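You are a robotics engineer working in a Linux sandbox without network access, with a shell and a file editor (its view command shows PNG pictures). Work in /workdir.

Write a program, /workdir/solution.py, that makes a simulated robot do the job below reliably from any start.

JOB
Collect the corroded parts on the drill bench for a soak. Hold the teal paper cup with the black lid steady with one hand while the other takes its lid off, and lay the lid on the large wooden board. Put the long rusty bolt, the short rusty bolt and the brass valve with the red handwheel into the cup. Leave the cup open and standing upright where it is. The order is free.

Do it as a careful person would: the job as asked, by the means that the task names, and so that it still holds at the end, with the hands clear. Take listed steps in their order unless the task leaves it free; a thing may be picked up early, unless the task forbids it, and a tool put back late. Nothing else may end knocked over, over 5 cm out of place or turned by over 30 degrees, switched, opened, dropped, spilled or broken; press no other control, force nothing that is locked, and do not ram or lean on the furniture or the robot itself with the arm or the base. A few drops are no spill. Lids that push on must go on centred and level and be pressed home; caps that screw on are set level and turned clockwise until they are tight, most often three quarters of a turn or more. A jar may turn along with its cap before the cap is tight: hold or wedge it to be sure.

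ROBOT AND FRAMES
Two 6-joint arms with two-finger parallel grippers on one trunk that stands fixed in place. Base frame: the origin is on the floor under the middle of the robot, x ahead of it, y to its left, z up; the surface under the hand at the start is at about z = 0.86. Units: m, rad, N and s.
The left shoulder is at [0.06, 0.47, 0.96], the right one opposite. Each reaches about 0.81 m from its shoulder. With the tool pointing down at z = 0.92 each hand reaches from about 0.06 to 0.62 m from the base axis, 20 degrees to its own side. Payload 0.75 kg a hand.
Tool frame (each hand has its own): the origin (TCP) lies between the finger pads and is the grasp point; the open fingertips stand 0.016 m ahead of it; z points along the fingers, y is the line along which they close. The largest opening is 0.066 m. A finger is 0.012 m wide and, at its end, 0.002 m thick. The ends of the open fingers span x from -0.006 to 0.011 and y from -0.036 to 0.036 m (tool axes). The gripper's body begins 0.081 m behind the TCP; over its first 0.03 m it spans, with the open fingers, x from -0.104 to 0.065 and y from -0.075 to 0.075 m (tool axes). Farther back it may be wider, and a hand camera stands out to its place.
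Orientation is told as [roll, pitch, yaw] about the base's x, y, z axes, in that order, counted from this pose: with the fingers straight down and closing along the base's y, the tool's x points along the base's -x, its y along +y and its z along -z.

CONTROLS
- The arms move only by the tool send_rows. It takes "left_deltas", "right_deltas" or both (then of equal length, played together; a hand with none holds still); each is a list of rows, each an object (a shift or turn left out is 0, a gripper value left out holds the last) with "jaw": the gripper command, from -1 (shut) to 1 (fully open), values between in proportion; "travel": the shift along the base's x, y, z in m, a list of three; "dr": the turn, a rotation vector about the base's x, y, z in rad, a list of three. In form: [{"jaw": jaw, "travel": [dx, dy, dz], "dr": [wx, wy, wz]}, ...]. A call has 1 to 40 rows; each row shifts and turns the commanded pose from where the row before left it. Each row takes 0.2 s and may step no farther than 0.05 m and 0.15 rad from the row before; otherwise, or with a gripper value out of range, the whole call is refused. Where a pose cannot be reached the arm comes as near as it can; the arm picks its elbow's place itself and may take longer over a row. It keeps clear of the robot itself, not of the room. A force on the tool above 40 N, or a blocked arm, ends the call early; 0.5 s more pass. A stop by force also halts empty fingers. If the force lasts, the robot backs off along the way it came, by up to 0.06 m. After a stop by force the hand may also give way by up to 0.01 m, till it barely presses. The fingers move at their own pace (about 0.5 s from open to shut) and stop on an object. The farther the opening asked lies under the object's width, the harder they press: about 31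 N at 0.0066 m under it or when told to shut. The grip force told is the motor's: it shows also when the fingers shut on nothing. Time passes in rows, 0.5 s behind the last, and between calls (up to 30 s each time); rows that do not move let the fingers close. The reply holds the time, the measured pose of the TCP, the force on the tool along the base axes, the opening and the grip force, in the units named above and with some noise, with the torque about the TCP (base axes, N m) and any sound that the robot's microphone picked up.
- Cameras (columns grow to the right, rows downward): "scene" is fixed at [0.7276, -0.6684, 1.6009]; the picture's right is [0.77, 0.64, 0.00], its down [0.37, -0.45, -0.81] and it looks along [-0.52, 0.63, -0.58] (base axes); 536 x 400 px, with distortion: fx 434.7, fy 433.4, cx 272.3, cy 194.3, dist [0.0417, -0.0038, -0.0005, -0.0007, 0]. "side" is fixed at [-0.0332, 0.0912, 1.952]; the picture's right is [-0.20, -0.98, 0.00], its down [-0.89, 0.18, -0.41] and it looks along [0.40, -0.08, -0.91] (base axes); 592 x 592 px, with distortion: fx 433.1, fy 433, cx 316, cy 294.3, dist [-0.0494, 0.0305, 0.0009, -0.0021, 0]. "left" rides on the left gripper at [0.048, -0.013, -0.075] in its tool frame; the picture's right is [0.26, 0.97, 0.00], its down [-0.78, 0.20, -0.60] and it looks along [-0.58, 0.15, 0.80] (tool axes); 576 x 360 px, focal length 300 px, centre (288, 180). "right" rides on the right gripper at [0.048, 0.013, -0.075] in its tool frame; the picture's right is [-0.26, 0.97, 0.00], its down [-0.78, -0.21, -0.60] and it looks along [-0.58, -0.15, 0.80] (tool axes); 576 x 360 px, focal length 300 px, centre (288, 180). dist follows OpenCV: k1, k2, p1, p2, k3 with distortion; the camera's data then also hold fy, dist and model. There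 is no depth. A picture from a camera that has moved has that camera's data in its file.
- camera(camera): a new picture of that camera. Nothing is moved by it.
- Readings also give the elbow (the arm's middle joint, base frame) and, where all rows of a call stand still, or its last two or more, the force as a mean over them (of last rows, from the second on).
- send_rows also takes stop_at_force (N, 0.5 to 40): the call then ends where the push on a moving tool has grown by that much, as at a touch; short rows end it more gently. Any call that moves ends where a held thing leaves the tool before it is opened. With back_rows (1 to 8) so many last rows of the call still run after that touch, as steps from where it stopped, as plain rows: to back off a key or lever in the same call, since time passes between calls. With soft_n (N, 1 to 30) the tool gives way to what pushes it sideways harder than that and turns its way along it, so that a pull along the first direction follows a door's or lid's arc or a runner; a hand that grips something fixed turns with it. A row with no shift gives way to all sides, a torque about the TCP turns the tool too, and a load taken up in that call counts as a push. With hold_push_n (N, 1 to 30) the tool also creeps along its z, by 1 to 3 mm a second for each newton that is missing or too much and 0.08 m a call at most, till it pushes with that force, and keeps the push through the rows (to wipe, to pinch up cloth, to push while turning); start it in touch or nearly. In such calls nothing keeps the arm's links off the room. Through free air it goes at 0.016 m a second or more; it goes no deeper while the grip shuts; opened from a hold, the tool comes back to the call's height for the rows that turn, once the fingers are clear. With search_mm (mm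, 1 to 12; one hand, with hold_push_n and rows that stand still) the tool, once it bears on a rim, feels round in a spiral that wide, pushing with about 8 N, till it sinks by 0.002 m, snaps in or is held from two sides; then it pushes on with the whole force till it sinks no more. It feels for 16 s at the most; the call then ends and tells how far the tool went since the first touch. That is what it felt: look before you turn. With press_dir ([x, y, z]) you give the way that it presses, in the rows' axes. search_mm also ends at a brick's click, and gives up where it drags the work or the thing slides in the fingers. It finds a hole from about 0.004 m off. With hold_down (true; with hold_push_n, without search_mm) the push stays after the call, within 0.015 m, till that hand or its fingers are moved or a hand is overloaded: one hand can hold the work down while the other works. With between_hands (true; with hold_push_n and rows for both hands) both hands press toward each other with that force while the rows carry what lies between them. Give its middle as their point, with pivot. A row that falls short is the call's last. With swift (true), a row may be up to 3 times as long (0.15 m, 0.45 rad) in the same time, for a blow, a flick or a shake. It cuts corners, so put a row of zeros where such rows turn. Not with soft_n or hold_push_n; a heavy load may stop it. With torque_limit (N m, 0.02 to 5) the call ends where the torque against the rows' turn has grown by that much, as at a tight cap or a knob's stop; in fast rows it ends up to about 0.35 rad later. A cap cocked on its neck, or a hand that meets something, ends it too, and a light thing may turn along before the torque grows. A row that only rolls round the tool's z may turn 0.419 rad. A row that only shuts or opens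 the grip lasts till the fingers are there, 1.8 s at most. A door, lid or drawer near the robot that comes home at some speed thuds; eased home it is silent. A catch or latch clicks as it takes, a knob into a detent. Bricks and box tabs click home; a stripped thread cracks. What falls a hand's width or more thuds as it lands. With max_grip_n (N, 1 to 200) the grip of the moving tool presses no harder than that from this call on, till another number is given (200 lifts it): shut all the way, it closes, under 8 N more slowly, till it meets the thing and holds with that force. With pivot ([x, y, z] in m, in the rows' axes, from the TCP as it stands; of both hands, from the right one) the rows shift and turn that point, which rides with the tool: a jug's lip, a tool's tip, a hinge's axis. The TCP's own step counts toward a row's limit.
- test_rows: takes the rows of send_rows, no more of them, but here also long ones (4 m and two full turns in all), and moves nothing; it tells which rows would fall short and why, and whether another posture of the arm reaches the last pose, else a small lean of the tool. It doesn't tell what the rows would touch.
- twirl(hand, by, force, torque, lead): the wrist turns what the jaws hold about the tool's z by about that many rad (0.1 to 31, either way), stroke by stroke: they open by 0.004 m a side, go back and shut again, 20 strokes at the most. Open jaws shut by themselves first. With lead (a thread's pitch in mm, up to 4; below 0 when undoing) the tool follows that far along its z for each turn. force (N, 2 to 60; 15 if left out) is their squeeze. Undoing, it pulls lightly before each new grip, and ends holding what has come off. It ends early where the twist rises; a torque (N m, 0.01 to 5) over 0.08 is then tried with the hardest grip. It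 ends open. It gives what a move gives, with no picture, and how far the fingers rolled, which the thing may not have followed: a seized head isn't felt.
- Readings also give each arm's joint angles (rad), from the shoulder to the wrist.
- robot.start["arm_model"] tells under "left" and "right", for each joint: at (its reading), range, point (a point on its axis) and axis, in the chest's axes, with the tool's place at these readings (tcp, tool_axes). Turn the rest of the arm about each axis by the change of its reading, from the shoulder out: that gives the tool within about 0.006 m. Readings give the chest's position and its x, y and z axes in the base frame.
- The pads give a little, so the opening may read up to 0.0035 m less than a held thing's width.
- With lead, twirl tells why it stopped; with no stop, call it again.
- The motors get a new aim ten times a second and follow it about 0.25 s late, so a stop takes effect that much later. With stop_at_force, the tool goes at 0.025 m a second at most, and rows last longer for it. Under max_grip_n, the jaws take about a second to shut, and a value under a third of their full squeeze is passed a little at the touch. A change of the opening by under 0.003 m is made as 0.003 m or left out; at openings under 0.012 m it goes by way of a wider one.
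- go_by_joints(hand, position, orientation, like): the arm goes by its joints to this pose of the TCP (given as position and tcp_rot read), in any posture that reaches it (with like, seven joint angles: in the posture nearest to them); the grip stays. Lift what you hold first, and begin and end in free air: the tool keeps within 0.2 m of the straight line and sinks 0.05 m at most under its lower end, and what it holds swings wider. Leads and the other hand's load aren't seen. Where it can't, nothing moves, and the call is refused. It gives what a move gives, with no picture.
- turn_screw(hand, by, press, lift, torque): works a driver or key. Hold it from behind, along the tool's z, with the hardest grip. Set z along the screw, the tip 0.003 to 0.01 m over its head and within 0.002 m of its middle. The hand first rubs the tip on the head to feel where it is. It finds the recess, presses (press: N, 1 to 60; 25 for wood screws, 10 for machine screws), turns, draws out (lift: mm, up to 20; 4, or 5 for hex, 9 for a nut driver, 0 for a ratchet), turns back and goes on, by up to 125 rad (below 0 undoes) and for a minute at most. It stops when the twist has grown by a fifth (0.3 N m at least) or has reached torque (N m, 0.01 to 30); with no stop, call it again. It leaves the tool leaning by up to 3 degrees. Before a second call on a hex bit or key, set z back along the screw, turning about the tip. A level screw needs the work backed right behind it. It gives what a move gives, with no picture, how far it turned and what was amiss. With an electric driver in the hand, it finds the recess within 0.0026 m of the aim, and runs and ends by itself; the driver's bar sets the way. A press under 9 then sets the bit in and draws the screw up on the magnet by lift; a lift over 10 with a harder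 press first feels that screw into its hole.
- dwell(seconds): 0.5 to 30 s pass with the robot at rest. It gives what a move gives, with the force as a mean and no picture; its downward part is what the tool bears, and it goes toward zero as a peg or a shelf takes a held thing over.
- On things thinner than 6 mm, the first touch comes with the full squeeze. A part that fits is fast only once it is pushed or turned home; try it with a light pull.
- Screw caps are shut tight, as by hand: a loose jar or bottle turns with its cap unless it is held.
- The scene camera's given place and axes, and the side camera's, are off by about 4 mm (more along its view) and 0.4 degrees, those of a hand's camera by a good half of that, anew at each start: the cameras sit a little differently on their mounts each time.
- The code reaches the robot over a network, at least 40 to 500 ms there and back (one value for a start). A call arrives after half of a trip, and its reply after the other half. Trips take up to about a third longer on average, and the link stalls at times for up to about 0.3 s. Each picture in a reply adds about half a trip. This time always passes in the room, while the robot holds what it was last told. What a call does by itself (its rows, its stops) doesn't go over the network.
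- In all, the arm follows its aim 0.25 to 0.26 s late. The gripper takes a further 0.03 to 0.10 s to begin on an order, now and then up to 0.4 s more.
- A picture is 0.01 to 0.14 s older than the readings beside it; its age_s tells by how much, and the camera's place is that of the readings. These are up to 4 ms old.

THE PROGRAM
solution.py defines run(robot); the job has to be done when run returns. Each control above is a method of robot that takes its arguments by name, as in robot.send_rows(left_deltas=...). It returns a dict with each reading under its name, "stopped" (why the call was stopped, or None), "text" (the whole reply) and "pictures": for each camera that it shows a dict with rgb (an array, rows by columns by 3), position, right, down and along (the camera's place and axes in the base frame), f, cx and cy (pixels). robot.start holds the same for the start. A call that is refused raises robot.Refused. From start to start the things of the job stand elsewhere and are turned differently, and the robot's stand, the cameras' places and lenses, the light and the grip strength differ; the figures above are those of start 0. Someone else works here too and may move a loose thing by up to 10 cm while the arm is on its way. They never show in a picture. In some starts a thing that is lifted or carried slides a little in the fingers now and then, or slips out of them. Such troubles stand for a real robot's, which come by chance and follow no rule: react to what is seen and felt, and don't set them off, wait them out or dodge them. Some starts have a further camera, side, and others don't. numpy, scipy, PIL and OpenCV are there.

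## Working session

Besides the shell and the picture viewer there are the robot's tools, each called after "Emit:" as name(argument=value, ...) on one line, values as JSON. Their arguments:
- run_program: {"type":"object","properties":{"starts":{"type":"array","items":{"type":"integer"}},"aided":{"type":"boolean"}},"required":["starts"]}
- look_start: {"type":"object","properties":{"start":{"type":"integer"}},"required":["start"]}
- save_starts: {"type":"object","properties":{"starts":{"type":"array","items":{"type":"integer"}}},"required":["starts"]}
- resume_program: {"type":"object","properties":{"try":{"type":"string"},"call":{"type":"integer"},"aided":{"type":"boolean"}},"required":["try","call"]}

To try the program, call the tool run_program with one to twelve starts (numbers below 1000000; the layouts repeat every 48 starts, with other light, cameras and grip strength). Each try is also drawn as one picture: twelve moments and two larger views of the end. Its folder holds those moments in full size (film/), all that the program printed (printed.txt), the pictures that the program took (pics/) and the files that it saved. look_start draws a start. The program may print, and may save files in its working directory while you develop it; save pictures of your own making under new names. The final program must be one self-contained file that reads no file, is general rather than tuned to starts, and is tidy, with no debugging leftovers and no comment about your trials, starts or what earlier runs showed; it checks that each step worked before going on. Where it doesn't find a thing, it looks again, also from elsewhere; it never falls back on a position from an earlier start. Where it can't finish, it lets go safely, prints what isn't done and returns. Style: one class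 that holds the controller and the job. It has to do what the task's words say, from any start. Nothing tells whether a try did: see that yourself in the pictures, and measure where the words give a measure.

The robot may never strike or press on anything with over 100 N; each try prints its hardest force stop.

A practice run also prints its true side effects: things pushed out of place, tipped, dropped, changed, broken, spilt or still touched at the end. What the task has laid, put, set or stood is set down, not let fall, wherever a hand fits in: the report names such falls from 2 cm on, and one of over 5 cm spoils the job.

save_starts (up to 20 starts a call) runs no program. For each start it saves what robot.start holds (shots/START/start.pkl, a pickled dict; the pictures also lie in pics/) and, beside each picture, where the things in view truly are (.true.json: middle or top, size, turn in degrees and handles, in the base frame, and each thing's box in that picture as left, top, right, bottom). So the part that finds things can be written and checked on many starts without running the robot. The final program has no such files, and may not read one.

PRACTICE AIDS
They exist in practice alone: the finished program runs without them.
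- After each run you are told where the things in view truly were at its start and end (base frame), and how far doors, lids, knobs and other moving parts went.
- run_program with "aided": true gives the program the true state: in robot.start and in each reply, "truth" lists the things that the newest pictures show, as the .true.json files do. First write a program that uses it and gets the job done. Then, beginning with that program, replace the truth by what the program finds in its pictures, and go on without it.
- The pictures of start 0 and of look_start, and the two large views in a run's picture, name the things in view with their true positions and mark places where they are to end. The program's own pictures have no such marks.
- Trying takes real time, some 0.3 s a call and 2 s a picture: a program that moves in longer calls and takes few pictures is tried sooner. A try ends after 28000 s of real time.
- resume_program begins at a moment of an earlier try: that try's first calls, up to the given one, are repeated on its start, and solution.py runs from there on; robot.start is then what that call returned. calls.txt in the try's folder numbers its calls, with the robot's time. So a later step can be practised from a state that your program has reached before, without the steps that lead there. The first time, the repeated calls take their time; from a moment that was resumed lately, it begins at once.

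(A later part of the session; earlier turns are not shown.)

View /workdir/view/c.png

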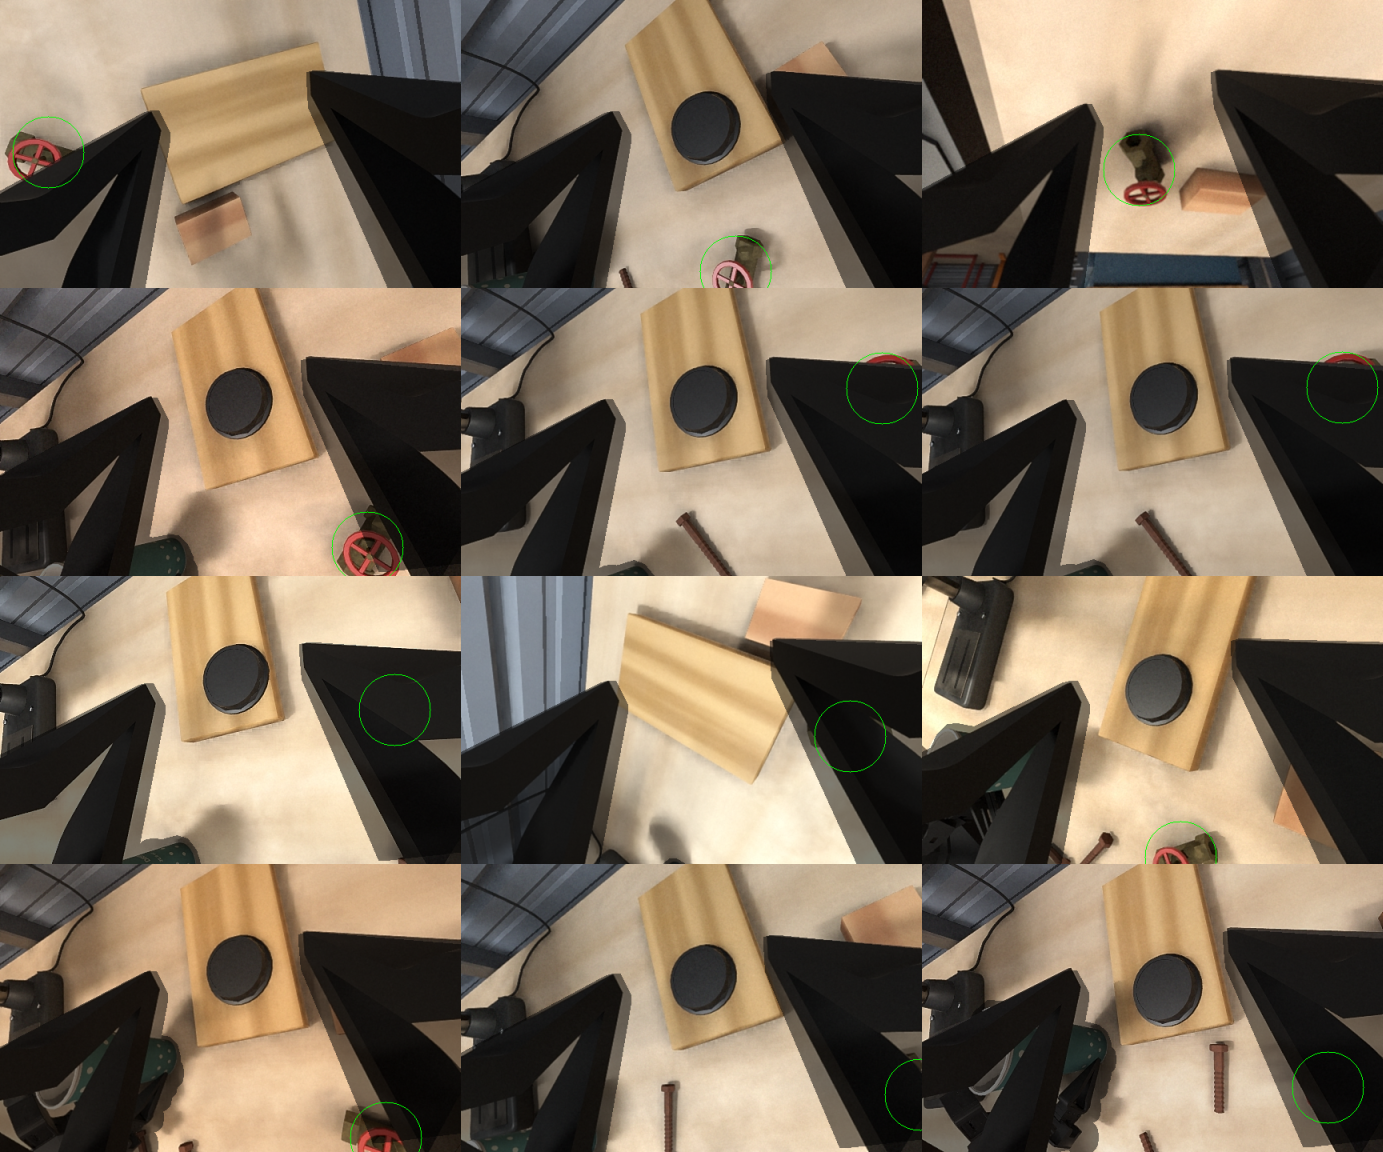

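Emit:
run_program(starts=[226,228,233,235,168,169,170,171,172,173,174,175], aided=true)

```text
start 226: the program ran to its end; ended at 469 s after 337 calls; force stops 0; side effects: none; picture: runs/075_start226/film.png
truly, at the start (base frame, m): paper coffee cup middle [0.353, 0.181, 0.941], turned 110.0 degrees; long rusty bolt middle [0.387, -0.06, 0.868], turned 29.0 degrees; short rusty bolt middle [0.306, -0.181, 0.868], turned 152.0 degrees; tarnished brass valve middle [0.347, -0.27, 0.888], turned -59.0 degrees; drill vise screw middle [0.403, 0.505, 1.07], turned to -0.0 degrees (shut 0.0, open 2520.0); drill vise jaw middle [0.48, 0.505, 1.069], slid to -0.0 (shut 0.0, open 0.028); drill press chuck middle [0.535, 0.505, 1.212], turned to 0.0 degrees (shut 0.0, open 360.0); drill press switch middle [0.47, 0.505, 1.331], turned to -0.0 degrees (shut 0.0, open 50.0); drill press table middle [0.54, 0.505, 1.041], slid to 0.06 (shut 0.0, open 0.08); drill press quill middle [0.535, 0.505, 1.303], slid to -0.0 (shut 0.0, open 0.07); cup lid middle [0.353, 0.181, 1.032], turned 110.0 degrees; drill press feed lever middle [0.57, 0.419, 1.33], turned to -0.0 degrees (shut 0.0, open 160.0); pine block middle [0.5, -0.409, 0.875], turned 0.0 degrees; table crank middle [0.67, 0.433, 1.068], turned to -0.0 degrees (shut -2160.0, open 720.0)
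truly, at the end (base frame, m): paper coffee cup middle [0.357, 0.179, 0.941], turned 107.0 degrees; long rusty bolt middle [0.367, 0.192, 0.92], turned 122.0 degrees; short rusty bolt middle [0.361, 0.163, 0.905], turned 123.0 degrees; tarnished brass valve middle [0.354, 0.179, 0.911], turned -9.0 degrees; drill vise screw middle [0.403, 0.505, 1.07], turned to -0.0 degrees (shut 0.0, open 2520.0); drill press switch middle [0.47, 0.505, 1.331], turned to -0.0 degrees (shut 0.0, open 50.0); drill vise jaw middle [0.48, 0.505, 1.069], slid to -0.0 (shut 0.0, open 0.028); drill press chuck middle [0.535, 0.505, 1.212], turned to 0.0 degrees (shut 0.0, open 360.0); drill press quill middle [0.535, 0.505, 1.303], slid to -0.0 (shut 0.0, open 0.07); drill press table middle [0.54, 0.505, 1.041], slid to 0.06 (shut 0.0, open 0.08); drill press feed lever middle [0.57, 0.419, 1.33], turned to -0.0 degrees (shut 0.0, open 160.0); pine block middle [0.5, -0.409, 0.875], turned 0.0 degrees
truly, parts that move: drill vise screw turns from 0 (shut) to 2520 (open) degrees: -0 at the start, -0 to -0 on the way, -0 at the end; drill vise jaw slides from 0 (shut) to 28 (open) mm: -0 at the start, -0 to -0 on the way, -0 at the end; drill press chuck turns from 0 (shut) to 360 (open) degrees: 0 at the start, 0 to 0 on the way, 0 at the end; drill press switch turns from 0 (shut) to 50 (open) degrees: -0 at the start, -0 to -0 on the way, -0 at the end; drill press table slides from 0 (shut) to 80 (open) mm: 60 at the start, 60 to 60 on the way, 60 at the end; drill press quill slides from 0 (shut) to 70 (open) mm: -0 at the start, -0 to -0 on the way, -0 at the end; drill press feed lever turns from 0 (shut) to 160 (open) degrees: -0 at the start, -0 to -0 on the way, -0 at the end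; table crank turns from -2160 (shut) to 720 (open) degrees: -0 at the start, -0 to -0 on the way, -0 at the end
The job is done.

start 228: the program ran to its end; ended at 525 s after 373 calls; force stops 0; side effects: none; picture: runs/075_start228/film.png
truly, at the start (base frame, m): paper coffee cup middle [0.438, 0.166, 0.941], turned 171.0 degrees; long rusty bolt middle [0.432, 0.028, 0.868], turned -62.0 degrees; short rusty bolt middle [0.398, -0.085, 0.868], turned -62.0 degrees; tarnished brass valve middle [0.458, -0.222, 0.888], turned 34.0 degrees; cup lid middle [0.438, 0.166, 1.032], turned 171.0 degrees; drill vise screw middle [0.503, 0.505, 1.07], turned to -0.0 degrees (shut 0.0, open 2520.0); drill press switch middle [0.57, 0.505, 1.331], turned to -0.0 degrees (shut 0.0, open 50.0); drill vise jaw middle [0.58, 0.505, 1.069], slid to -0.0 (shut 0.0, open 0.028)
truly, at the end (base frame, m): paper coffee cup middle [0.44, 0.163, 0.941], turned 172.0 degrees; long rusty bolt middle [0.425, 0.155, 0.92], turned -23.0 degrees; tarnished brass valve middle [0.442, 0.162, 0.911], turned -21.0 degrees; drill vise screw middle [0.503, 0.505, 1.07], turned to -0.0 degrees (shut 0.0, open 2520.0); drill press switch middle [0.57, 0.505, 1.331], turned to -0.0 degrees (shut 0.0, open 50.0); drill vise jaw middle [0.58, 0.505, 1.069], slid to -0.0 (shut 0.0, open 0.028); drill press chuck middle [0.635, 0.505, 1.212], turned to 0.0 degrees (shut 0.0, open 360.0); drill press quill middle [0.635, 0.505, 1.303], slid to -0.0 (shut 0.0, open 0.07)
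truly, parts that move: drill vise screw turns from 0 (shut) to 2520 (open) degrees: -0 at the start, -0 to -0 on the way, -0 at the end; drill press switch turns from 0 (shut) to 50 (open) degrees: -0 at the start, -0 to -0 on the way, -0 at the end; drill vise jaw slides from 0 (shut) to 28 (open) mm: -0 at the start, -0 to -0 on the way, -0 at the end; drill press feed lever turns from 0 (shut) to 160 (open) degrees: -0 at the start, -0 to -0 on the way, -0 at the end; drill press table slides from 0 (shut) to 80 (open) mm: 60 at the start, 60 to 60 on the way, 60 at the end; drill press chuck turns from 0 (shut) to 360 (open) degrees: 0 at the start, 0 to 0 on the way, 0 at the end; drill press quill slides from 0 (shut) to 70 (open) mm: -0 at the start, -0 to -0 on the way, -0 at the end; table crank turns from -2160 (shut) to 720 (open) degrees: -0 at the start, -0 to -0 on the way, -0 at the end
The job is done.

start 233: the program ran to its end; ended at 953 s after 715 calls; force stops 2, the hardest at 45 N; side effects: none; picture: runs/075_start233/film.png
truly, at the start (base frame, m): paper coffee cup middle [0.381, 0.168, 0.941], turned 83.0 degrees; long rusty bolt middle [0.502, -0.093, 0.868], turned 82.0 degrees; short rusty bolt middle [0.32, -0.13, 0.868], turned 44.0 degrees; tarnished brass valve middle [0.402, -0.335, 0.888], turned -97.0 degrees; drill vise screw middle [0.403, 0.305, 1.07], turned to -0.0 degrees (shut 0.0, open 2520.0); drill vise jaw middle [0.48, 0.305, 1.069], slid to -0.0 (shut 0.0, open 0.028); drill press chuck middle [0.535, 0.305, 1.212], turned to 0.0 degrees (shut 0.0, open 360.0); drill press switch middle [0.47, 0.305, 1.331], turned to -0.0 degrees (shut 0.0, open 50.0); drill press table middle [0.54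, 0.305, 1.041], slid to 0.06 (shut 0.0, open 0.08); cup lid middle [0.381, 0.168, 1.032], turned 83.0 degrees; pine block middle [0.5, -0.372, 0.875], turned 0.0 degrees; drill press feed lever middle [0.57, 0.219, 1.33], turned to -0.0 degrees (shut 0.0, open 160.0); table crank middle [0.67, 0.233, 1.068], turned to -0.0 degrees (shut -2160.0, open 720.0)
truly, at the end (base frame, m): paper coffee cup middle [0.386, 0.164, 0.941], turned 113.0 degrees; long rusty bolt middle [0.397, 0.25, 0.868], turned -94.0 degrees; short rusty bolt middle [0.373, 0.175, 0.905], turned 75.0 degrees; tarnished brass valve middle [0.389, 0.165, 0.91], turned 23.0 degrees; drill vise screw middle [0.403, 0.305, 1.07], turned to -0.0 degrees (shut 0.0, open 2520.0); drill press switch middle [0.47, 0.305, 1.331], turned to -0.0 degrees (shut 0.0, open 50.0); drill vise jaw middle [0.48, 0.305, 1.069], slid to -0.0 (shut 0.0, open 0.028); drill press chuck middle [0.535, 0.305, 1.212], turned to 0.0 degrees (shut 0.0, open 360.0); drill press table middle [0.54, 0.305, 1.041], slid to 0.06 (shut 0.0, open 0.08); pine block middle [0.5, -0.372, 0.875], turned 0.0 degrees
truly, parts that move: drill vise screw turns from 0 (shut) to 2520 (open) degrees: -0 at the start, -0 to -0 on the way, -0 at the end; drill vise jaw slides from 0 (shut) to 28 (open) mm: -0 at the start, -0 to -0 on the way, -0 at the end; drill press chuck turns from 0 (shut) to 360 (open) degrees: 0 at the start, 0 to 0 on the way, 0 at the end; drill press switch turns from 0 (shut) to 50 (open) degrees: -0 at the start, -0 to -0 on the way, -0 at the end; drill press table slides from 0 (shut) to 80 (open) mm: 60 at the start, 60 to 60 on the way, 60 at the end; drill press feed lever turns from 0 (shut) to 160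 (open) degrees: -0 at the start, -0 to -0 on the way, -0 at the end; table crank turns from -2160 (shut) to 720 (open) degrees: -0 at the start, -0 to -0 on the way, -0 at the end; belt cover turns from 0 (shut) to 100 (open) degrees: -0 at the start, -0 to -0 on the way, -0 at the end
Not done, or not seen to be: putting the short bolt into the cup

start 235: the program ran to its end; ended at 395 s after 257 calls; force stops 0; side effects: none; picture: runs/075_start235/film.png
truly, at the start (base frame, m): paper coffee cup middle [0.386, 0.099, 0.941], turned -115.0 degrees; long rusty bolt middle [0.376, -0.064, 0.868], turned -72.0 degrees; short rusty bolt middle [0.492, -0.183, 0.868], turned -36.0 degrees; tarnished brass valve middle [0.446, -0.372, 0.888], turned 43.0 degrees; drill vise screw middle [0.453, 0.505, 1.07], turned to -0.0 degrees (shut 0.0, open 2520.0); drill vise jaw middle [0.53, 0.505, 1.069], slid to -0.0 (shut 0.0, open 0.028); drill press switch middle [0.52, 0.505, 1.331], turned to -0.0 degrees (shut 0.0, open 50.0); drill press chuck middle [0.585, 0.505, 1.212], turned to 0.0 degrees (shut 0.0, open 360.0); drill press table middle [0.59, 0.505, 1.041], slid to 0.06 (shut 0.0, open 0.08); drill press quill middle [0.585, 0.505, 1.303], slid to -0.0 (shut 0.0, open 0.07); cup lid middle [0.386, 0.099, 1.032], turned -115.0 degrees; drill press feed lever middle [0.62, 0.419, 1.33], turned to -0.0 degrees (shut 0.0, open 160.0); table crank middle [0.72, 0.433, 1.068], turned to -0.0 degrees (shut -2160.0, open 720.0)
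truly, at the end (base frame, m): paper coffee cup middle [0.388, 0.096, 0.941], turned -115.0 degrees; long rusty bolt middle [0.375, 0.105, 0.92], turned -120.0 degrees; short rusty bolt middle [0.405, 0.098, 0.905], turned -119.0 degrees; tarnished brass valve middle [0.388, 0.093, 0.911], turned 78.0 degrees; drill vise screw middle [0.453, 0.505, 1.07], turned to -0.0 degrees (shut 0.0, open 2520.0); drill press switch middle [0.52, 0.505, 1.331], turned to -0.0 degrees (shut 0.0, open 50.0); drill vise jaw middle [0.53, 0.505, 1.069], slid to -0.0 (shut 0.0, open 0.028); drill press chuck middle [0.585, 0.505, 1.212], turned to 0.0 degrees (shut 0.0, open 360.0); drill press quill middle [0.585, 0.505, 1.303], slid to -0.0 (shut 0.0, open 0.07); drill press table middle [0.59, 0.505, 1.041], slid to 0.06 (shut 0.0, open 0.08); drill press feed lever middle [0.62, 0.419, 1.33], turned to -0.0 degrees (shut 0.0, open 160.0)
truly, parts that move: drill vise screw turns from 0 (shut) to 2520 (open) degrees: -0 at the start, -0 to -0 on the way, -0 at the end; drill vise jaw slides from 0 (shut) to 28 (open) mm: -0 at the start, -0 to -0 on the way, -0 at the end; drill press switch turns from 0 (shut) to 50 (open) degrees: -0 at the start, -0 to -0 on the way, -0 at the end; drill press chuck turns from 0 (shut) to 360 (open) degrees: 0 at the start, 0 to 0 on the way, 0 at the end; drill press table slides from 0 (shut) to 80 (open) mm: 60 at the start, 60 to 60 on the way, 60 at the end; drill press quill slides from 0 (shut) to 70 (open) mm: -0 at the start, -0 to -0 on the way, -0 at the end; drill press feed lever turns from 0 (shut) to 160 (open) degrees: -0 at the start, -0 to -0 on the way, -0 at the end; table crank turns from -2160 (shut) to 720 (open) degrees: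 -0 at the start, -0 to -0 on the way, -0 at the end
The job is done.

start 168: the program ran to its end; ended at 558 s after 290 calls; force stops 0; side effects: none; picture: runs/075_start168/film.png
truly, at the start (base frame, m): paper coffee cup middle [0.449, 0.188, 0.941], turned -171.0 degrees; long rusty bolt middle [0.29, 0.007, 0.868], turned -113.0 degrees; short rusty bolt middle [0.409, -0.054, 0.868], turned -6.0 degrees; tarnished brass valve middle [0.393, -0.189, 0.888], turned 134.0 degrees; cup lid middle [0.449, 0.188, 1.032], turned -171.0 degrees; drill vise screw middle [0.403, 0.405, 1.07], turned to -0.0 degrees (shut 0.0, open 2520.0); drill press switch middle [0.47, 0.405, 1.331], turned to -0.0 degrees (shut 0.0, open 50.0); drill vise jaw middle [0.48, 0.405, 1.069], slid to -0.0 (shut 0.0, open 0.028); drill press chuck middle [0.535, 0.405, 1.212], turned to 0.0 degrees (shut 0.0, open 360.0); drill press feed lever middle [0.57, 0.319, 1.33], turned to -0.0 degrees (shut 0.0, open 160.0); drill press quill middle [0.535, 0.405, 1.303], slid to -0.0 (shut 0.0, open 0.07); drill press table middle [0.54, 0.405, 1.041], slid to 0.06 (shut 0.0, open 0.08); pine block middle [0.5, -0.271, 0.875], turned 0.0 degrees; table crank middle [0.67, 0.333, 1.068], turned to -0.0 degrees (shut -2160.0, open 720.0)
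truly, at the end (base frame, m): paper coffee cup middle [0.459, 0.185, 0.941], turned -170.0 degrees; long rusty bolt middle [0.473, 0.175, 0.92], turned 98.0 degrees; short rusty bolt middle [0.442, 0.181, 0.905], turned 90.0 degrees; tarnished brass valve middle [0.46, 0.188, 0.91], turned 74.0 degrees; drill vise screw middle [0.403, 0.405, 1.07], turned to -0.0 degrees (shut 0.0, open 2520.0); drill press switch middle [0.47, 0.405, 1.331], turned to -0.0 degrees (shut 0.0, open 50.0); drill vise jaw middle [0.48, 0.405, 1.069], slid to -0.0 (shut 0.0, open 0.028); drill press chuck middle [0.535, 0.405, 1.212], turned to 0.0 degrees (shut 0.0, open 360.0); drill press quill middle [0.535, 0.405, 1.303], slid to -0.0 (shut 0.0, open 0.07); drill press table middle [0.54, 0.405, 1.041], slid to 0.06 (shut 0.0, open 0.08); drill press feed lever middle [0.57, 0.319, 1.33], turned to -0.0 degrees (shut 0.0, open 160.0)
truly, parts that move: drill vise screw turns from 0 (shut) to 2520 (open) degrees: -0 at the start, -0 to -0 on the way, -0 at the end; drill press switch turns from 0 (shut) to 50 (open) degrees: -0 at the start, -0 to -0 on the way, -0 at the end; drill vise jaw slides from 0 (shut) to 28 (open) mm: -0 at the start, -0 to -0 on the way, -0 at the end; drill press chuck turns from 0 (shut) to 360 (open) degrees: 0 at the start, 0 to 0 on the way, 0 at the end; drill press feed lever turns from 0 (shut) to 160 (open) degrees: -0 at the start, -0 to -0 on the way, -0 at the end; drill press quill slides from 0 (shut) to 70 (open) mm: -0 at the start, -0 to -0 on the way, -0 at the end; drill press table slides from 0 (shut) to 80 (open) mm: 60 at the start, 60 to 60 on the way, 60 at the end; table crank turns from -2160 (shut) to 720 (open) degrees: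 -0 at the start, -0 to -0 on the way, -0 at the end
The job is done.

start 169: the program ran to its end; ended at 461 s after 257 calls; force stops 0; side effects: none; picture: runs/075_start169/film.png
truly, at the start (base frame, m): paper coffee cup middle [0.43, 0.092, 0.941], turned 125.0 degrees; long rusty bolt middle [0.38, -0.058, 0.868], turned -28.0 degrees; short rusty bolt middle [0.33, -0.171, 0.868], turned 1.0 degrees; tarnished brass valve middle [0.287, -0.363, 0.888], turned -70.0 degrees; drill vise screw middle [0.403, 0.305, 1.07], turned to -0.0 degrees (shut 0.0, open 2520.0); drill vise jaw middle [0.48, 0.305, 1.069], slid to -0.0 (shut 0.0, open 0.028); drill press chuck middle [0.535, 0.305, 1.212], turned to 0.0 degrees (shut 0.0, open 360.0); drill press switch middle [0.47, 0.305, 1.331], turned to -0.0 degrees (shut 0.0, open 50.0); drill press table middle [0.54, 0.305, 1.041], slid to 0.06 (shut 0.0, open 0.08); drill press quill middle [0.535, 0.305, 1.303], slid to -0.0 (shut 0.0, open 0.07); cup lid middle [0.43, 0.092, 1.032], turned 125.0 degrees; drill press feed lever middle [0.57, 0.219, 1.33], turned to -0.0 degrees (shut 0.0, open 160.0); table crank middle [0.67, 0.233, 1.068], turned to -0.0 degrees (shut -2160.0, open 720.0)
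truly, at the end (base frame, m): paper coffee cup middle [0.435, 0.092, 0.941], turned 124.0 degrees; long rusty bolt middle [0.451, 0.085, 0.92], turned 90.0 degrees; short rusty bolt middle [0.419, 0.085, 0.905], turned 86.0 degrees; tarnished brass valve middle [0.435, 0.095, 0.91], turned 86.0 degrees; drill vise screw middle [0.403, 0.305, 1.07], turned to -0.0 degrees (shut 0.0, open 2520.0); drill press switch middle [0.47, 0.305, 1.331], turned to -0.0 degrees (shut 0.0, open 50.0); drill vise jaw middle [0.48, 0.305, 1.069], slid to -0.0 (shut 0.0, open 0.028); drill press chuck middle [0.535, 0.305, 1.212], turned to 0.0 degrees (shut 0.0, open 360.0); drill press quill middle [0.535, 0.305, 1.303], slid to -0.0 (shut 0.0, open 0.07); drill press table middle [0.54, 0.305, 1.041], slid to 0.06 (shut 0.0, open 0.08); pine block middle [0.5, -0.412, 0.875], turned 0.0 degrees
truly, parts that move: drill vise screw turns from 0 (shut) to 2520 (open) degrees: -0 at the start, -0 to -0 on the way, -0 at the end; drill vise jaw slides from 0 (shut) to 28 (open) mm: -0 at the start, -0 to -0 on the way, -0 at the end; drill press chuck turns from 0 (shut) to 360 (open) degrees: 0 at the start, 0 to 0 on the way, 0 at the end; drill press switch turns from 0 (shut) to 50 (open) degrees: -0 at the start, -0 to -0 on the way, -0 at the end; drill press table slides from 0 (shut) to 80 (open) mm: 60 at the start, 60 to 60 on the way, 60 at the end; drill press quill slides from 0 (shut) to 70 (open) mm: -0 at the start, -0 to -0 on the way, -0 at the end; drill press feed lever turns from 0 (shut) to 160 (open) degrees: -0 at the start, -0 to -0 on the way, -0 at the end; table crank turns from -2160 (shut) to 720 (open) degrees: -0 at the start, -0 to -0 on the way,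 -0 at the end
The job is done.

start 170: the program ran to its end; ended at 445 s after 280 calls; force stops 0; side effects: none; picture: runs/075_start170/film.png
truly, at the start (base frame, m): paper coffee cup middle [0.406, 0.306, 0.941], turned 52.0 degrees; long rusty bolt middle [0.395, 0.018, 0.868], turned -110.0 degrees; short rusty bolt middle [0.306, -0.031, 0.868], turned -55.0 degrees; tarnished brass valve middle [0.475, -0.231, 0.888], turned -175.0 degrees; cup lid middle [0.406, 0.306, 1.032], turned 52.0 degrees; drill vise screw middle [0.403, 0.455, 1.07], turned to -0.0 degrees (shut 0.0, open 2520.0); drill press switch middle [0.47, 0.455, 1.331], turned to -0.0 degrees (shut 0.0, open 50.0); drill vise jaw middle [0.48, 0.455, 1.069], slid to -0.0 (shut 0.0, open 0.028); drill press feed lever middle [0.57, 0.369, 1.33], turned to -0.0 degrees (shut 0.0, open 160.0); drill press chuck middle [0.535, 0.455, 1.212], turned to 0.0 degrees (shut 0.0, open 360.0); drill press quill middle [0.535, 0.455, 1.303], slid to -0.0 (shut 0.0, open 0.07); pine block middle [0.5, -0.308, 0.875], turned 0.0 degrees; drill press table middle [0.54, 0.455, 1.041], slid to 0.06 (shut 0.0, open 0.08); table crank middle [0.67, 0.383, 1.068], turned to -0.0 degrees (shut -2160.0, open 720.0)
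truly, at the end (base frame, m): paper coffee cup middle [0.414, 0.298, 0.941], turned 53.0 degrees; long rusty bolt middle [0.429, 0.293, 0.92], turned 58.0 degrees; short rusty bolt middle [0.399, 0.29, 0.905], turned 58.0 degrees; tarnished brass valve middle [0.413, 0.301, 0.911], turned 91.0 degrees; drill vise screw middle [0.403, 0.455, 1.07], turned to -0.0 degrees (shut 0.0, open 2520.0); drill vise jaw middle [0.48, 0.455, 1.069], slid to -0.0 (shut 0.0, open 0.028); drill press table middle [0.54, 0.455, 1.041], slid to 0.06 (shut 0.0, open 0.08); table crank middle [0.67, 0.383, 1.068], turned to -0.0 degrees (shut -2160.0, open 720.0); drill press chuck middle [0.535, 0.455, 1.212], turned to 0.0 degrees (shut 0.0, open 360.0); drill press quill middle [0.535, 0.455, 1.303], slid to -0.0 (shut 0.0, open 0.07); drill press switch middle [0.47, 0.455, 1.331], turned to -0.0 degrees (shut 0.0, open 50.0); drill press feed lever middle [0.57, 0.369, 1.33], turned to -0.0 degrees (shut 0.0, open 160.0)
truly, parts that move: drill vise screw turns from 0 (shut) to 2520 (open) degrees: -0 at the start, -0 to -0 on the way, -0 at the end; drill press switch turns from 0 (shut) to 50 (open) degrees: -0 at the start, -0 to -0 on the way, -0 at the end; drill vise jaw slides from 0 (shut) to 28 (open) mm: -0 at the start, -0 to -0 on the way, -0 at the end; drill press feed lever turns from 0 (shut) to 160 (open) degrees: -0 at the start, -0 to -0 on the way, -0 at the end; drill press chuck turns from 0 (shut) to 360 (open) degrees: 0 at the start, 0 to 0 on the way, 0 at the end; drill press quill slides from 0 (shut) to 70 (open) mm: -0 at the start, -0 to -0 on the way, -0 at the end; drill press table slides from 0 (shut) to 80 (open) mm: 60 at the start, 60 to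 60 on the way, 60 at the end; table crank turns from -2160 (shut) to 720 (open) degrees: -0 at the start, -0 to -0 on the way, -0 at the end
The job is done.

start 171: the program ran to its end; ended at 458 s after 269 calls; force stops 0; side effects: none; picture: runs/075_start171/film.png
truly, at the start (base frame, m): paper coffee cup middle [0.447, 0.093, 0.941], turned 80.0 degrees; long rusty bolt middle [0.332, -0.041, 0.868], turned 123.0 degrees; short rusty bolt middle [0.375, -0.167, 0.868], turned 52.0 degrees; tarnished brass valve middle [0.403, -0.247, 0.888], turned -9.0 degrees; drill vise screw middle [0.403, 0.505, 1.07], turned to -0.0 degrees (shut 0.0, open 2520.0); drill vise jaw middle [0.48, 0.505, 1.069], slid to -0.0 (shut 0.0, open 0.028); drill press chuck middle [0.535, 0.505, 1.212], turned to 0.0 degrees (shut 0.0, open 360.0); drill press table middle [0.54, 0.505, 1.041], slid to 0.06 (shut 0.0, open 0.08); drill press quill middle [0.535, 0.505, 1.303], slid to -0.0 (shut 0.0, open 0.07); drill press feed lever middle [0.57, 0.419, 1.33], turned to -0.0 degrees (shut 0.0, open 160.0); pine block middle [0.5, -0.381, 0.875], turned 0.0 degrees; table crank middle [0.67, 0.433, 1.068], turned to -0.0 degrees (shut -2160.0, open 720.0); cup lid middle [0.447, 0.093, 1.032], turned 80.0 degrees
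truly, at the end (base frame, m): paper coffee cup middle [0.458, 0.089, 0.941], turned 80.0 degrees; long rusty bolt middle [0.478, 0.09, 0.92], turned 53.0 degrees; short rusty bolt middle [0.442, 0.087, 0.905], turned 59.0 degrees; tarnished brass valve middle [0.459, 0.092, 0.91], turned 67.0 degrees; drill vise screw middle [0.403, 0.505, 1.07], turned to -0.0 degrees (shut 0.0, open 2520.0); drill vise jaw middle [0.48, 0.505, 1.069], slid to -0.0 (shut 0.0, open 0.028); drill press chuck middle [0.535, 0.505, 1.212], turned to 0.0 degrees (shut 0.0, open 360.0); drill press quill middle [0.535, 0.505, 1.303], slid to -0.0 (shut 0.0, open 0.07); drill press table middle [0.54, 0.505, 1.041], slid to 0.06 (shut 0.0, open 0.08); drill press feed lever middle [0.57, 0.419, 1.33], turned to -0.0 degrees (shut 0.0, open 160.0); pine block middle [0.5, -0.381, 0.875], turned 0.0 degrees
truly, parts that move: drill vise screw turns from 0 (shut) to 2520 (open) degrees: -0 at the start, -0 to -0 on the way, -0 at the end; drill vise jaw slides from 0 (shut) to 28 (open) mm: -0 at the start, -0 to -0 on the way, -0 at the end; drill press chuck turns from 0 (shut) to 360 (open) degrees: 0 at the start, 0 to 0 on the way, 0 at the end; drill press table slides from 0 (shut) to 80 (open) mm: 60 at the start, 60 to 60 on the way, 60 at the end; drill press quill slides from 0 (shut) to 70 (open) mm: -0 at the start, -0 to -0 on the way, -0 at the end; drill press feed lever turns from 0 (shut) to 160 (open) degrees: -0 at the start, -0 to -0 on the way, -0 at the end; table crank turns from -2160 (shut) to 720 (open) degrees: -0 at the start, -0 to -0 on the way, -0 at the end
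The job is done.

start 172: the program ran to its end; ended at 436 s after 299 calls; force stops 0; side effects: none; picture: runs/075_start172/film.png
truly, at the start (base frame, m): paper coffee cup middle [0.479, 0.121, 0.941], turned -74.0 degrees; long rusty bolt middle [0.541, -0.217, 0.868], turned 127.0 degrees; short rusty bolt middle [0.35, -0.354, 0.868], turned -74.0 degrees; tarnished brass valve middle [0.416, -0.43, 0.888], turned -71.0 degrees; drill vise screw middle [0.453, 0.505, 1.07], turned to -0.0 degrees (shut 0.0, open 2520.0); drill vise jaw middle [0.53, 0.505, 1.069], slid to -0.0 (shut 0.0, open 0.028); drill press switch middle [0.52, 0.505, 1.331], turned to -0.0 degrees (shut 0.0, open 50.0); drill press chuck middle [0.585, 0.505, 1.212], turned to 0.0 degrees (shut 0.0, open 360.0); drill press table middle [0.59, 0.505, 1.041], slid to 0.06 (shut 0.0, open 0.08); drill press quill middle [0.585, 0.505, 1.303], slid to -0.0 (shut 0.0, open 0.07); drill press feed lever middle [0.62, 0.419, 1.33], turned to -0.0 degrees (shut 0.0, open 160.0); cup lid middle [0.479, 0.121, 1.032], turned -74.0 degrees; table crank middle [0.72, 0.433, 1.068], turned to -0.0 degrees (shut -2160.0, open 720.0)
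truly, at the end (base frame, m): paper coffee cup middle [0.484, 0.116, 0.941], turned -75.0 degrees; long rusty bolt middle [0.497, 0.104, 0.92], turned -11.0 degrees; short rusty bolt middle [0.468, 0.114, 0.905], turned -49.0 degrees; tarnished brass valve middle [0.486, 0.119, 0.91], turned 67.0 degrees; drill vise screw middle [0.453, 0.505, 1.07], turned to -0.0 degrees (shut 0.0, open 2520.0); drill press switch middle [0.52, 0.505, 1.331], turned to -0.0 degrees (shut 0.0, open 50.0); drill vise jaw middle [0.53, 0.505, 1.069], slid to -0.0 (shut 0.0, open 0.028); drill press chuck middle [0.585, 0.505, 1.212], turned to 0.0 degrees (shut 0.0, open 360.0); drill press quill middle [0.585, 0.505, 1.303], slid to -0.0 (shut 0.0, open 0.07); drill press table middle [0.59, 0.505, 1.041], slid to 0.06 (shut 0.0, open 0.08); drill press feed lever middle [0.62, 0.419, 1.33], turned to -0.0 degrees (shut 0.0, open 160.0)
truly, parts that move: drill vise screw turns from 0 (shut) to 2520 (open) degrees: -0 at the start, -0 to -0 on the way, -0 at the end; drill vise jaw slides from 0 (shut) to 28 (open) mm: -0 at the start, -0 to -0 on the way, -0 at the end; drill press switch turns from 0 (shut) to 50 (open) degrees: -0 at the start, -0 to -0 on the way, -0 at the end; drill press chuck turns from 0 (shut) to 360 (open) degrees: 0 at the start, 0 to 0 on the way, 0 at the end; drill press table slides from 0 (shut) to 80 (open) mm: 60 at the start, 60 to 60 on the way, 60 at the end; drill press quill slides from 0 (shut) to 70 (open) mm: -0 at the start, -0 to -0 on the way, -0 at the end; drill press feed lever turns from 0 (shut) to 160 (open) degrees: -0 at the start, -0 to -0 on the way, -0 at the end; table crank turns from -2160 (shut) to 720 (open) degrees: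 -0 at the start, -0 to -0 on the way, -0 at the end
The job is done.

start 173: the program ran to its end; ended at 936 s after 598 calls; force stops 0; side effects: none; picture: runs/075_start173/film.png
truly, at the start (base frame, m): paper coffee cup middle [0.498, 0.135, 0.941], turned 93.0 degrees; long rusty bolt middle [0.3, 0.006, 0.868], turned 19.0 degrees; short rusty bolt middle [0.411, -0.095, 0.868], turned 167.0 degrees; tarnished brass valve middle [0.393, -0.197, 0.888], turned 6.0 degrees; cup lid middle [0.498, 0.135, 1.032], turned 93.0 degrees; pine block middle [0.5, -0.311, 0.875], turned 0.0 degrees; drill vise jaw middle [0.48, 0.505, 1.069], slid to -0.0 (shut 0.0, open 0.028)
truly, at the end (base frame, m): paper coffee cup middle [0.501, 0.133, 0.941], turned 94.0 degrees; long rusty bolt middle [0.3, 0.006, 0.868], turned 19.0 degrees; short rusty bolt middle [0.484, 0.138, 0.905], turned 84.0 degrees; tarnished brass valve middle [0.503, 0.136, 0.91], turned -125.0 degrees; drill press table middle [0.54, 0.505, 1.041], slid to 0.06 (shut 0.0, open 0.08)
truly, parts that move: drill vise jaw slides from 0 (shut) to 28 (open) mm: -0 at the start, -0 to -0 on the way, -0 at the end; drill press table slides from 0 (shut) to 80 (open) mm: 60 at the start, 60 to 60 on the way, 60 at the end; table crank turns from -2160 (shut) to 720 (open) degrees: -0 at the start, -0 to -0 on the way, -0 at the end; drill press chuck turns from 0 (shut) to 360 (open) degrees: 0 at the start, 0 to 0 on the way, 0 at the end; drill vise screw turns from 0 (shut) to 2520 (open) degrees: -0 at the start, -0 to -0 on the way, -0 at the end; drill press feed lever turns from 0 (shut) to 160 (open) degrees: -0 at the start, -0 to -0 on the way, -0 at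 the end
Not done, or not seen to be: putting the long bolt into the cup

start 174: the program ran to its end; ended at 371 s after 249 calls; force stops 0; side effects: none; picture: runs/075_start174/film.png
truly, at the start (base frame, m): paper coffee cup middle [0.386, 0.049, 0.941], turned -86.0 degrees; long rusty bolt middle [0.346, -0.126, 0.868], turned -134.0 degrees; short rusty bolt middle [0.272, -0.249, 0.868], turned -122.0 degrees; tarnished brass valve middle [0.283, -0.367, 0.888], turned -75.0 degrees; drill vise screw middle [0.403, 0.455, 1.07], turned to -0.0 degrees (shut 0.0, open 2520.0); drill vise jaw middle [0.48, 0.455, 1.069], slid to -0.0 (shut 0.0, open 0.028); drill press chuck middle [0.535, 0.455, 1.212], turned to 0.0 degrees (shut 0.0, open 360.0); drill press switch middle [0.47, 0.455, 1.331], turned to -0.0 degrees (shut 0.0, open 50.0); drill press table middle [0.54, 0.455, 1.041], slid to 0.06 (shut 0.0, open 0.08); drill press quill middle [0.535, 0.455, 1.303], slid to -0.0 (shut 0.0, open 0.07); cup lid middle [0.386, 0.049, 1.032], turned -86.0 degrees; drill press feed lever middle [0.57, 0.369, 1.33], turned to -0.0 degrees (shut 0.0, open 160.0); table crank middle [0.67, 0.383, 1.068], turned to -0.0 degrees (shut -2160.0, open 720.0)
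truly, at the end (base frame, m): paper coffee cup middle [0.387, 0.047, 0.941], turned -86.0 degrees; long rusty bolt middle [0.401, 0.038, 0.92], turned 96.0 degrees; short rusty bolt middle [0.371, 0.044, 0.905], turned 89.0 degrees; tarnished brass valve middle [0.387, 0.05, 0.91], turned -99.0 degrees; drill vise screw middle [0.403, 0.455, 1.07], turned to -0.0 degrees (shut 0.0, open 2520.0); drill press switch middle [0.47, 0.455, 1.331], turned to -0.0 degrees (shut 0.0, open 50.0); drill vise jaw middle [0.48, 0.455, 1.069], slid to -0.0 (shut 0.0, open 0.028); drill press chuck middle [0.535, 0.455, 1.212], turned to 0.0 degrees (shut 0.0, open 360.0); drill press quill middle [0.535, 0.455, 1.303], slid to -0.0 (shut 0.0, open 0.07); drill press table middle [0.54, 0.455, 1.041], slid to 0.06 (shut 0.0, open 0.08); drill press feed lever middle [0.57, 0.369, 1.33], turned to -0.0 degrees (shut 0.0, open 160.0); pine block middle [0.5, -0.459, 0.875], turned 0.0 degrees
truly, parts that move: drill vise screw turns from 0 (shut) to 2520 (open) degrees: -0 at the start, -0 to -0 on the way, -0 at the end; drill vise jaw slides from 0 (shut) to 28 (open) mm: -0 at the start, -0 to -0 on the way, -0 at the end; drill press chuck turns from 0 (shut) to 360 (open) degrees: 0 at the start, 0 to 0 on the way, 0 at the end; drill press switch turns from 0 (shut) to 50 (open) degrees: -0 at the start, -0 to -0 on the way, -0 at the end; drill press table slides from 0 (shut) to 80 (open) mm: 60 at the start, 60 to 60 on the way, 60 at the end; drill press quill slides from 0 (shut) to 70 (open) mm: -0 at the start, -0 to -0 on the way, -0 at the end; drill press feed lever turns from 0 (shut) to 160 (open) degrees: -0 at the start, -0 to -0 on the way, -0 at the end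; table crank turns from -2160 (shut) to 720 (open) degrees: -0 at the start, -0 to -0 on the way, -0 at the end
The job is done.

start 175: the program ran to its end; ended at 370 s after 265 calls; force stops 0; side effects: none; picture: runs/075_start175/film.png
truly, at the start (base frame, m): paper coffee cup middle [0.364, 0.167, 0.941], turned -67.0 degrees; long rusty bolt middle [0.493, 0.007, 0.868], turned 176.0 degrees; short rusty bolt middle [0.324, -0.185, 0.868], turned -81.0 degrees; tarnished brass valve middle [0.522, -0.229, 0.888], turned 70.0 degrees; drill vise screw middle [0.453, 0.455, 1.07], turned to -0.0 degrees (shut 0.0, open 2520.0); drill vise jaw middle [0.53, 0.455, 1.069], slid to -0.0 (shut 0.0, open 0.028); drill press switch middle [0.52, 0.455, 1.331], turned to -0.0 degrees (shut 0.0, open 50.0); drill press chuck middle [0.585, 0.455, 1.212], turned to 0.0 degrees (shut 0.0, open 360.0); drill press table middle [0.59, 0.455, 1.041], slid to 0.06 (shut 0.0, open 0.08); drill press quill middle [0.585, 0.455, 1.303], slid to -0.0 (shut 0.0, open 0.07); cup lid middle [0.364, 0.167, 1.032], turned -67.0 degrees; drill press feed lever middle [0.62, 0.369, 1.33], turned to -0.0 degrees (shut 0.0, open 160.0); pine block middle [0.55, -0.332, 0.875], turned 0.0 degrees; table crank middle [0.72, 0.383, 1.068], turned to -0.0 degrees (shut -2160.0, open 720.0)
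truly, at the end (base frame, m): paper coffee cup middle [0.365, 0.162, 0.941], turned -70.0 degrees; long rusty bolt middle [0.383, 0.163, 0.92], turned 54.0 degrees; short rusty bolt middle [0.352, 0.155, 0.905], turned 28.0 degrees; tarnished brass valve middle [0.366, 0.165, 0.911], turned -109.0 degrees; drill vise screw middle [0.453, 0.455, 1.07], turned to -0.0 degrees (shut 0.0, open 2520.0); drill press switch middle [0.52, 0.455, 1.331], turned to -0.0 degrees (shut 0.0, open 50.0); drill vise jaw middle [0.53, 0.455, 1.069], slid to -0.0 (shut 0.0, open 0.028); drill press chuck middle [0.585, 0.455, 1.212], turned to 0.0 degrees (shut 0.0, open 360.0); drill press quill middle [0.585, 0.455, 1.303], slid to -0.0 (shut 0.0, open 0.07); drill press table middle [0.59, 0.455, 1.041], slid to 0.06 (shut 0.0, open 0.08); drill press feed lever middle [0.62, 0.369, 1.33], turned to -0.0 degrees (shut 0.0, open 160.0)
truly, parts that move: drill vise screw turns from 0 (shut) to 2520 (open) degrees: -0 at the start, -0 to -0 on the way, -0 at the end; drill vise jaw slides from 0 (shut) to 28 (open) mm: -0 at the start, -0 to -0 on the way, -0 at the end; drill press switch turns from 0 (shut) to 50 (open) degrees: -0 at the start, -0 to -0 on the way, -0 at the end; drill press chuck turns from 0 (shut) to 360 (open) degrees: 0 at the start, 0 to 0 on the way, 0 at the end; drill press table slides from 0 (shut) to 80 (open) mm: 60 at the start, 60 to 60 on the way, 60 at the end; drill press quill slides from 0 (shut) to 70 (open) mm: -0 at the start, -0 to -0 on the way, -0 at the end; drill press feed lever turns from 0 (shut) to 160 (open) degrees: -0 at the start, -0 to -0 on the way, -0 at the end; table crank turns from -2160 (shut) to 720 (open) degrees: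 -0 at the start, -0 to -0 on the way, -0 at the end
The job is done.
```

```bash
cd /workdir && r=runs/075_start173; grep -nE "notice|<pick|<survey|<hand_for|<collect|<look_at|NOTE|END|<lies" $r/log.txt | sed -E 's/  +/ /g' | cut -c1-170 | head -90
```

```text
14: 45 83 notice scene w0.076 v:[1,5]-3d f0.61m0.12b0.03c0.88 s:[1,4]-1d f0.82m0.09b0.02c0.93
15: 45 83 notice side w0.080
16: 46 83 notice scene w0.076
17: 47 83 notice side w0.076
18: 51 92 notice right w0.076 v:[-1,-2]-0d f0.84m0.08b0.14c0.84
19: 51 92 <look_at([394,-192]) view from 47 
20: 54 96 notice right w0.076 v:[-1,-2]-0d f0.88m0.08b0.13c0.85 s:[0,-1]0d f0.89m0.10b0.05c0.98
21: 54 96 <look_at([412,-91]) view from 51 
22: 57 100 notice right w0.076 v:[0,1]-0d f0.74m0.03b0.05c0.32 s:[0,-1]-1d f0.88m0.08b0.03c0.23
23: 57 100 <look_at([317,5]) view from 54 
24: 61 105 notice right w0.076 v:[-1,-2]-0d f0.87m0.07b0.14c0.82 s:[0,-2]1d f0.89m0.06b0.05c0.94
25: 61 105 <look_at([388,-100]) view from 57 
26: 64 109 notice right w0.076 v:[0,-1]2d f0.84m0.08b0.18c0.70
27: 64 109 <look_at([388,-300]) view from 61 
28: 68 114 notice right w0.076
29: 68 114 <look_at([388,100]) view from 64 
30: 73 121 notice right w0.076
31: 73 121 <look_at([388,-480]) view from 68 
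32: 77 127 notice left w0.076
34: 80 133 <look_at([388,280]) view from 73 
35: 85 139 notice right w0.076 v:[1,-2]1d f0.70m0.07b0.09c0.61 s:[2,-2]1d f0.32m0.01b0.03c0.20
36: 85 139 <look_at([528,-100]) view from 80 
37: 88 143 notice right w0.076 v:[0,-3]1d f0.65m0.02b0.08c0.18
38: 88 143 <look_at([528,-300]) view from 85 
39: 92 148 notice right w0.076
40: 92 148 <look_at([528,100]) view from 88 
41: 97 155 notice right w0.076
42: 97 155 <look_at([528,-480]) view from 92 
43:103 164 notice left w0.076
45:108 172 <look_at([528,280]) view from 97 
46:112 177 notice right w0.076
47:112 177 <look_at([668,-100]) view from 108 
48:115 182 notice right w0.076 s:[-8,0]-1d f0.39m0.02b0.15c0.20
49:115 182 <look_at([668,-300]) view from 112 
50:119 188 notice right w0.076
51:119 188 <look_at([668,100]) view from 115 
52:123 195 notice right w0.076
53:123 195 <look_at([668,-480]) view from 119 
54:130 205 notice left w0.076
56:136 216 <look_at([668,280]) view from 123 
57:136 216 <survey(['valve', 'long bolt', 'short bolt']) False from 45 
58:139 223 notice right w0.076 v:[-2,-1]1d f0.49m0.05b0.11c0.37 s:[-2,-2]1d f0.82m0.13b0.05c0.71
59:139 223 <look_at([596,-51,860],0.36) view from 136 
78:193 311 NOTE send_rows ['heard: pop']
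82:204 332 notice scene w0.080
83:205 332 notice side w0.080
84:206 332 notice right w0.078
87:218 358 notice right w0.076 s:[0,-1]1d f0.88m0.10b0.04c0.98
88:218 358 <look_at([548,-52,890]) view from 214 
94:237 388 notice right w0.076 v:[-2,-1]-0d f0.91m0.06b0.17c0.71 s:[-5,-1]2d f0.75m0.01b0.04c0.20
95:242 395 notice right w0.076 v:[-2,-1]-3d f0.92m0.05b0.24c0.81 s:[-4,-1]4d f0.47m0.00b0.04c0.20
98:250 410 <pick(right,valve) {end=0.00 roll=0.00 tilt=0.25 lean=0.00} from 232 cup[484,103,941]y94t0 valve[393,-198,973]y5t1
104:270 446 notice right w0.076
105:270 446 <look_at([482,101,942],0.24) view from 266 
107:270 446 <lies_in_cup(valve) True from 266 cup[484,104,941]y95t0 valve[486,106,918]y-124t85
109:270 446 <collect(valve) True from 232 cup[484,104,941]y95t0 valve[486,106,918]y-124t85
110:271 446 notice scene w0.080
111:272 446 notice side w0.080
112:276 454 notice right w0.076 s:[1,-1]2d f0.90m0.10b0.03c0.98
113:276 454 <look_at([388,-100]) view from 272 
114:279 457 notice right w0.076 s:[-1,-1]-1d f0.54m0.03b0.02c0.20
115:279 457 <look_at([315,3]) view from 276 
116:283 462 notice right w0.076 s:[-1,-1]4d f0.51m0.02b0.02c0.20
117:283 462 <look_at([388,-300]) view from 279 
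118:287 468 notice right w0.076 s:[-2,-1]-2d f0.47m0.03b0.01c0.20
119:287 468 <look_at([388,100]) view from 283 
120:292 475 notice right w0.076
121:292 475 <look_at([388,-480]) view from 287 
122:292 475 <look_at([388,280]) None from 292 
123:296 480 notice right w0.076 s:[-1,-1]1d f0.84m0.14b0.03c0.99
124:296 480 <look_at([528,-100]) view from 292 
125:299 484 notice right w0.076 s:[1,-2]2d f0.91m0.04b0.06c0.20
126:299 484 <look_at([528,-300]) view from 296 
127:303 489 notice right w0.076
128:303 489 <look_at([528,100]) view from 299 
129:307 494 notice right w0.076
130:307 494 <look_at([528,-480]) view from 303 
131:307 494 <look_at([528,280]) None from 307 
132:311 499 notice right w0.076
133:311 499 <look_at([668,-100]) view from 307 
134:314 503 notice right w0.076
135:314 503 <look_at([668,-300]) view from 311 
136:318 508 notice right w0.076
137:318 508 <look_at([668,100]) view from 314 
138:322 513 notice right w0.076
139:322 513 <look_at([668,-480]) view from 318 
140:322 513 <look_at([668,280]) None from 322 
141:322 513 <survey(['long bolt'],None) False from 270 
142:327 521 notice right w0.076
143:327 521 <look_at([482,101,942],0.24) view from 322 
```

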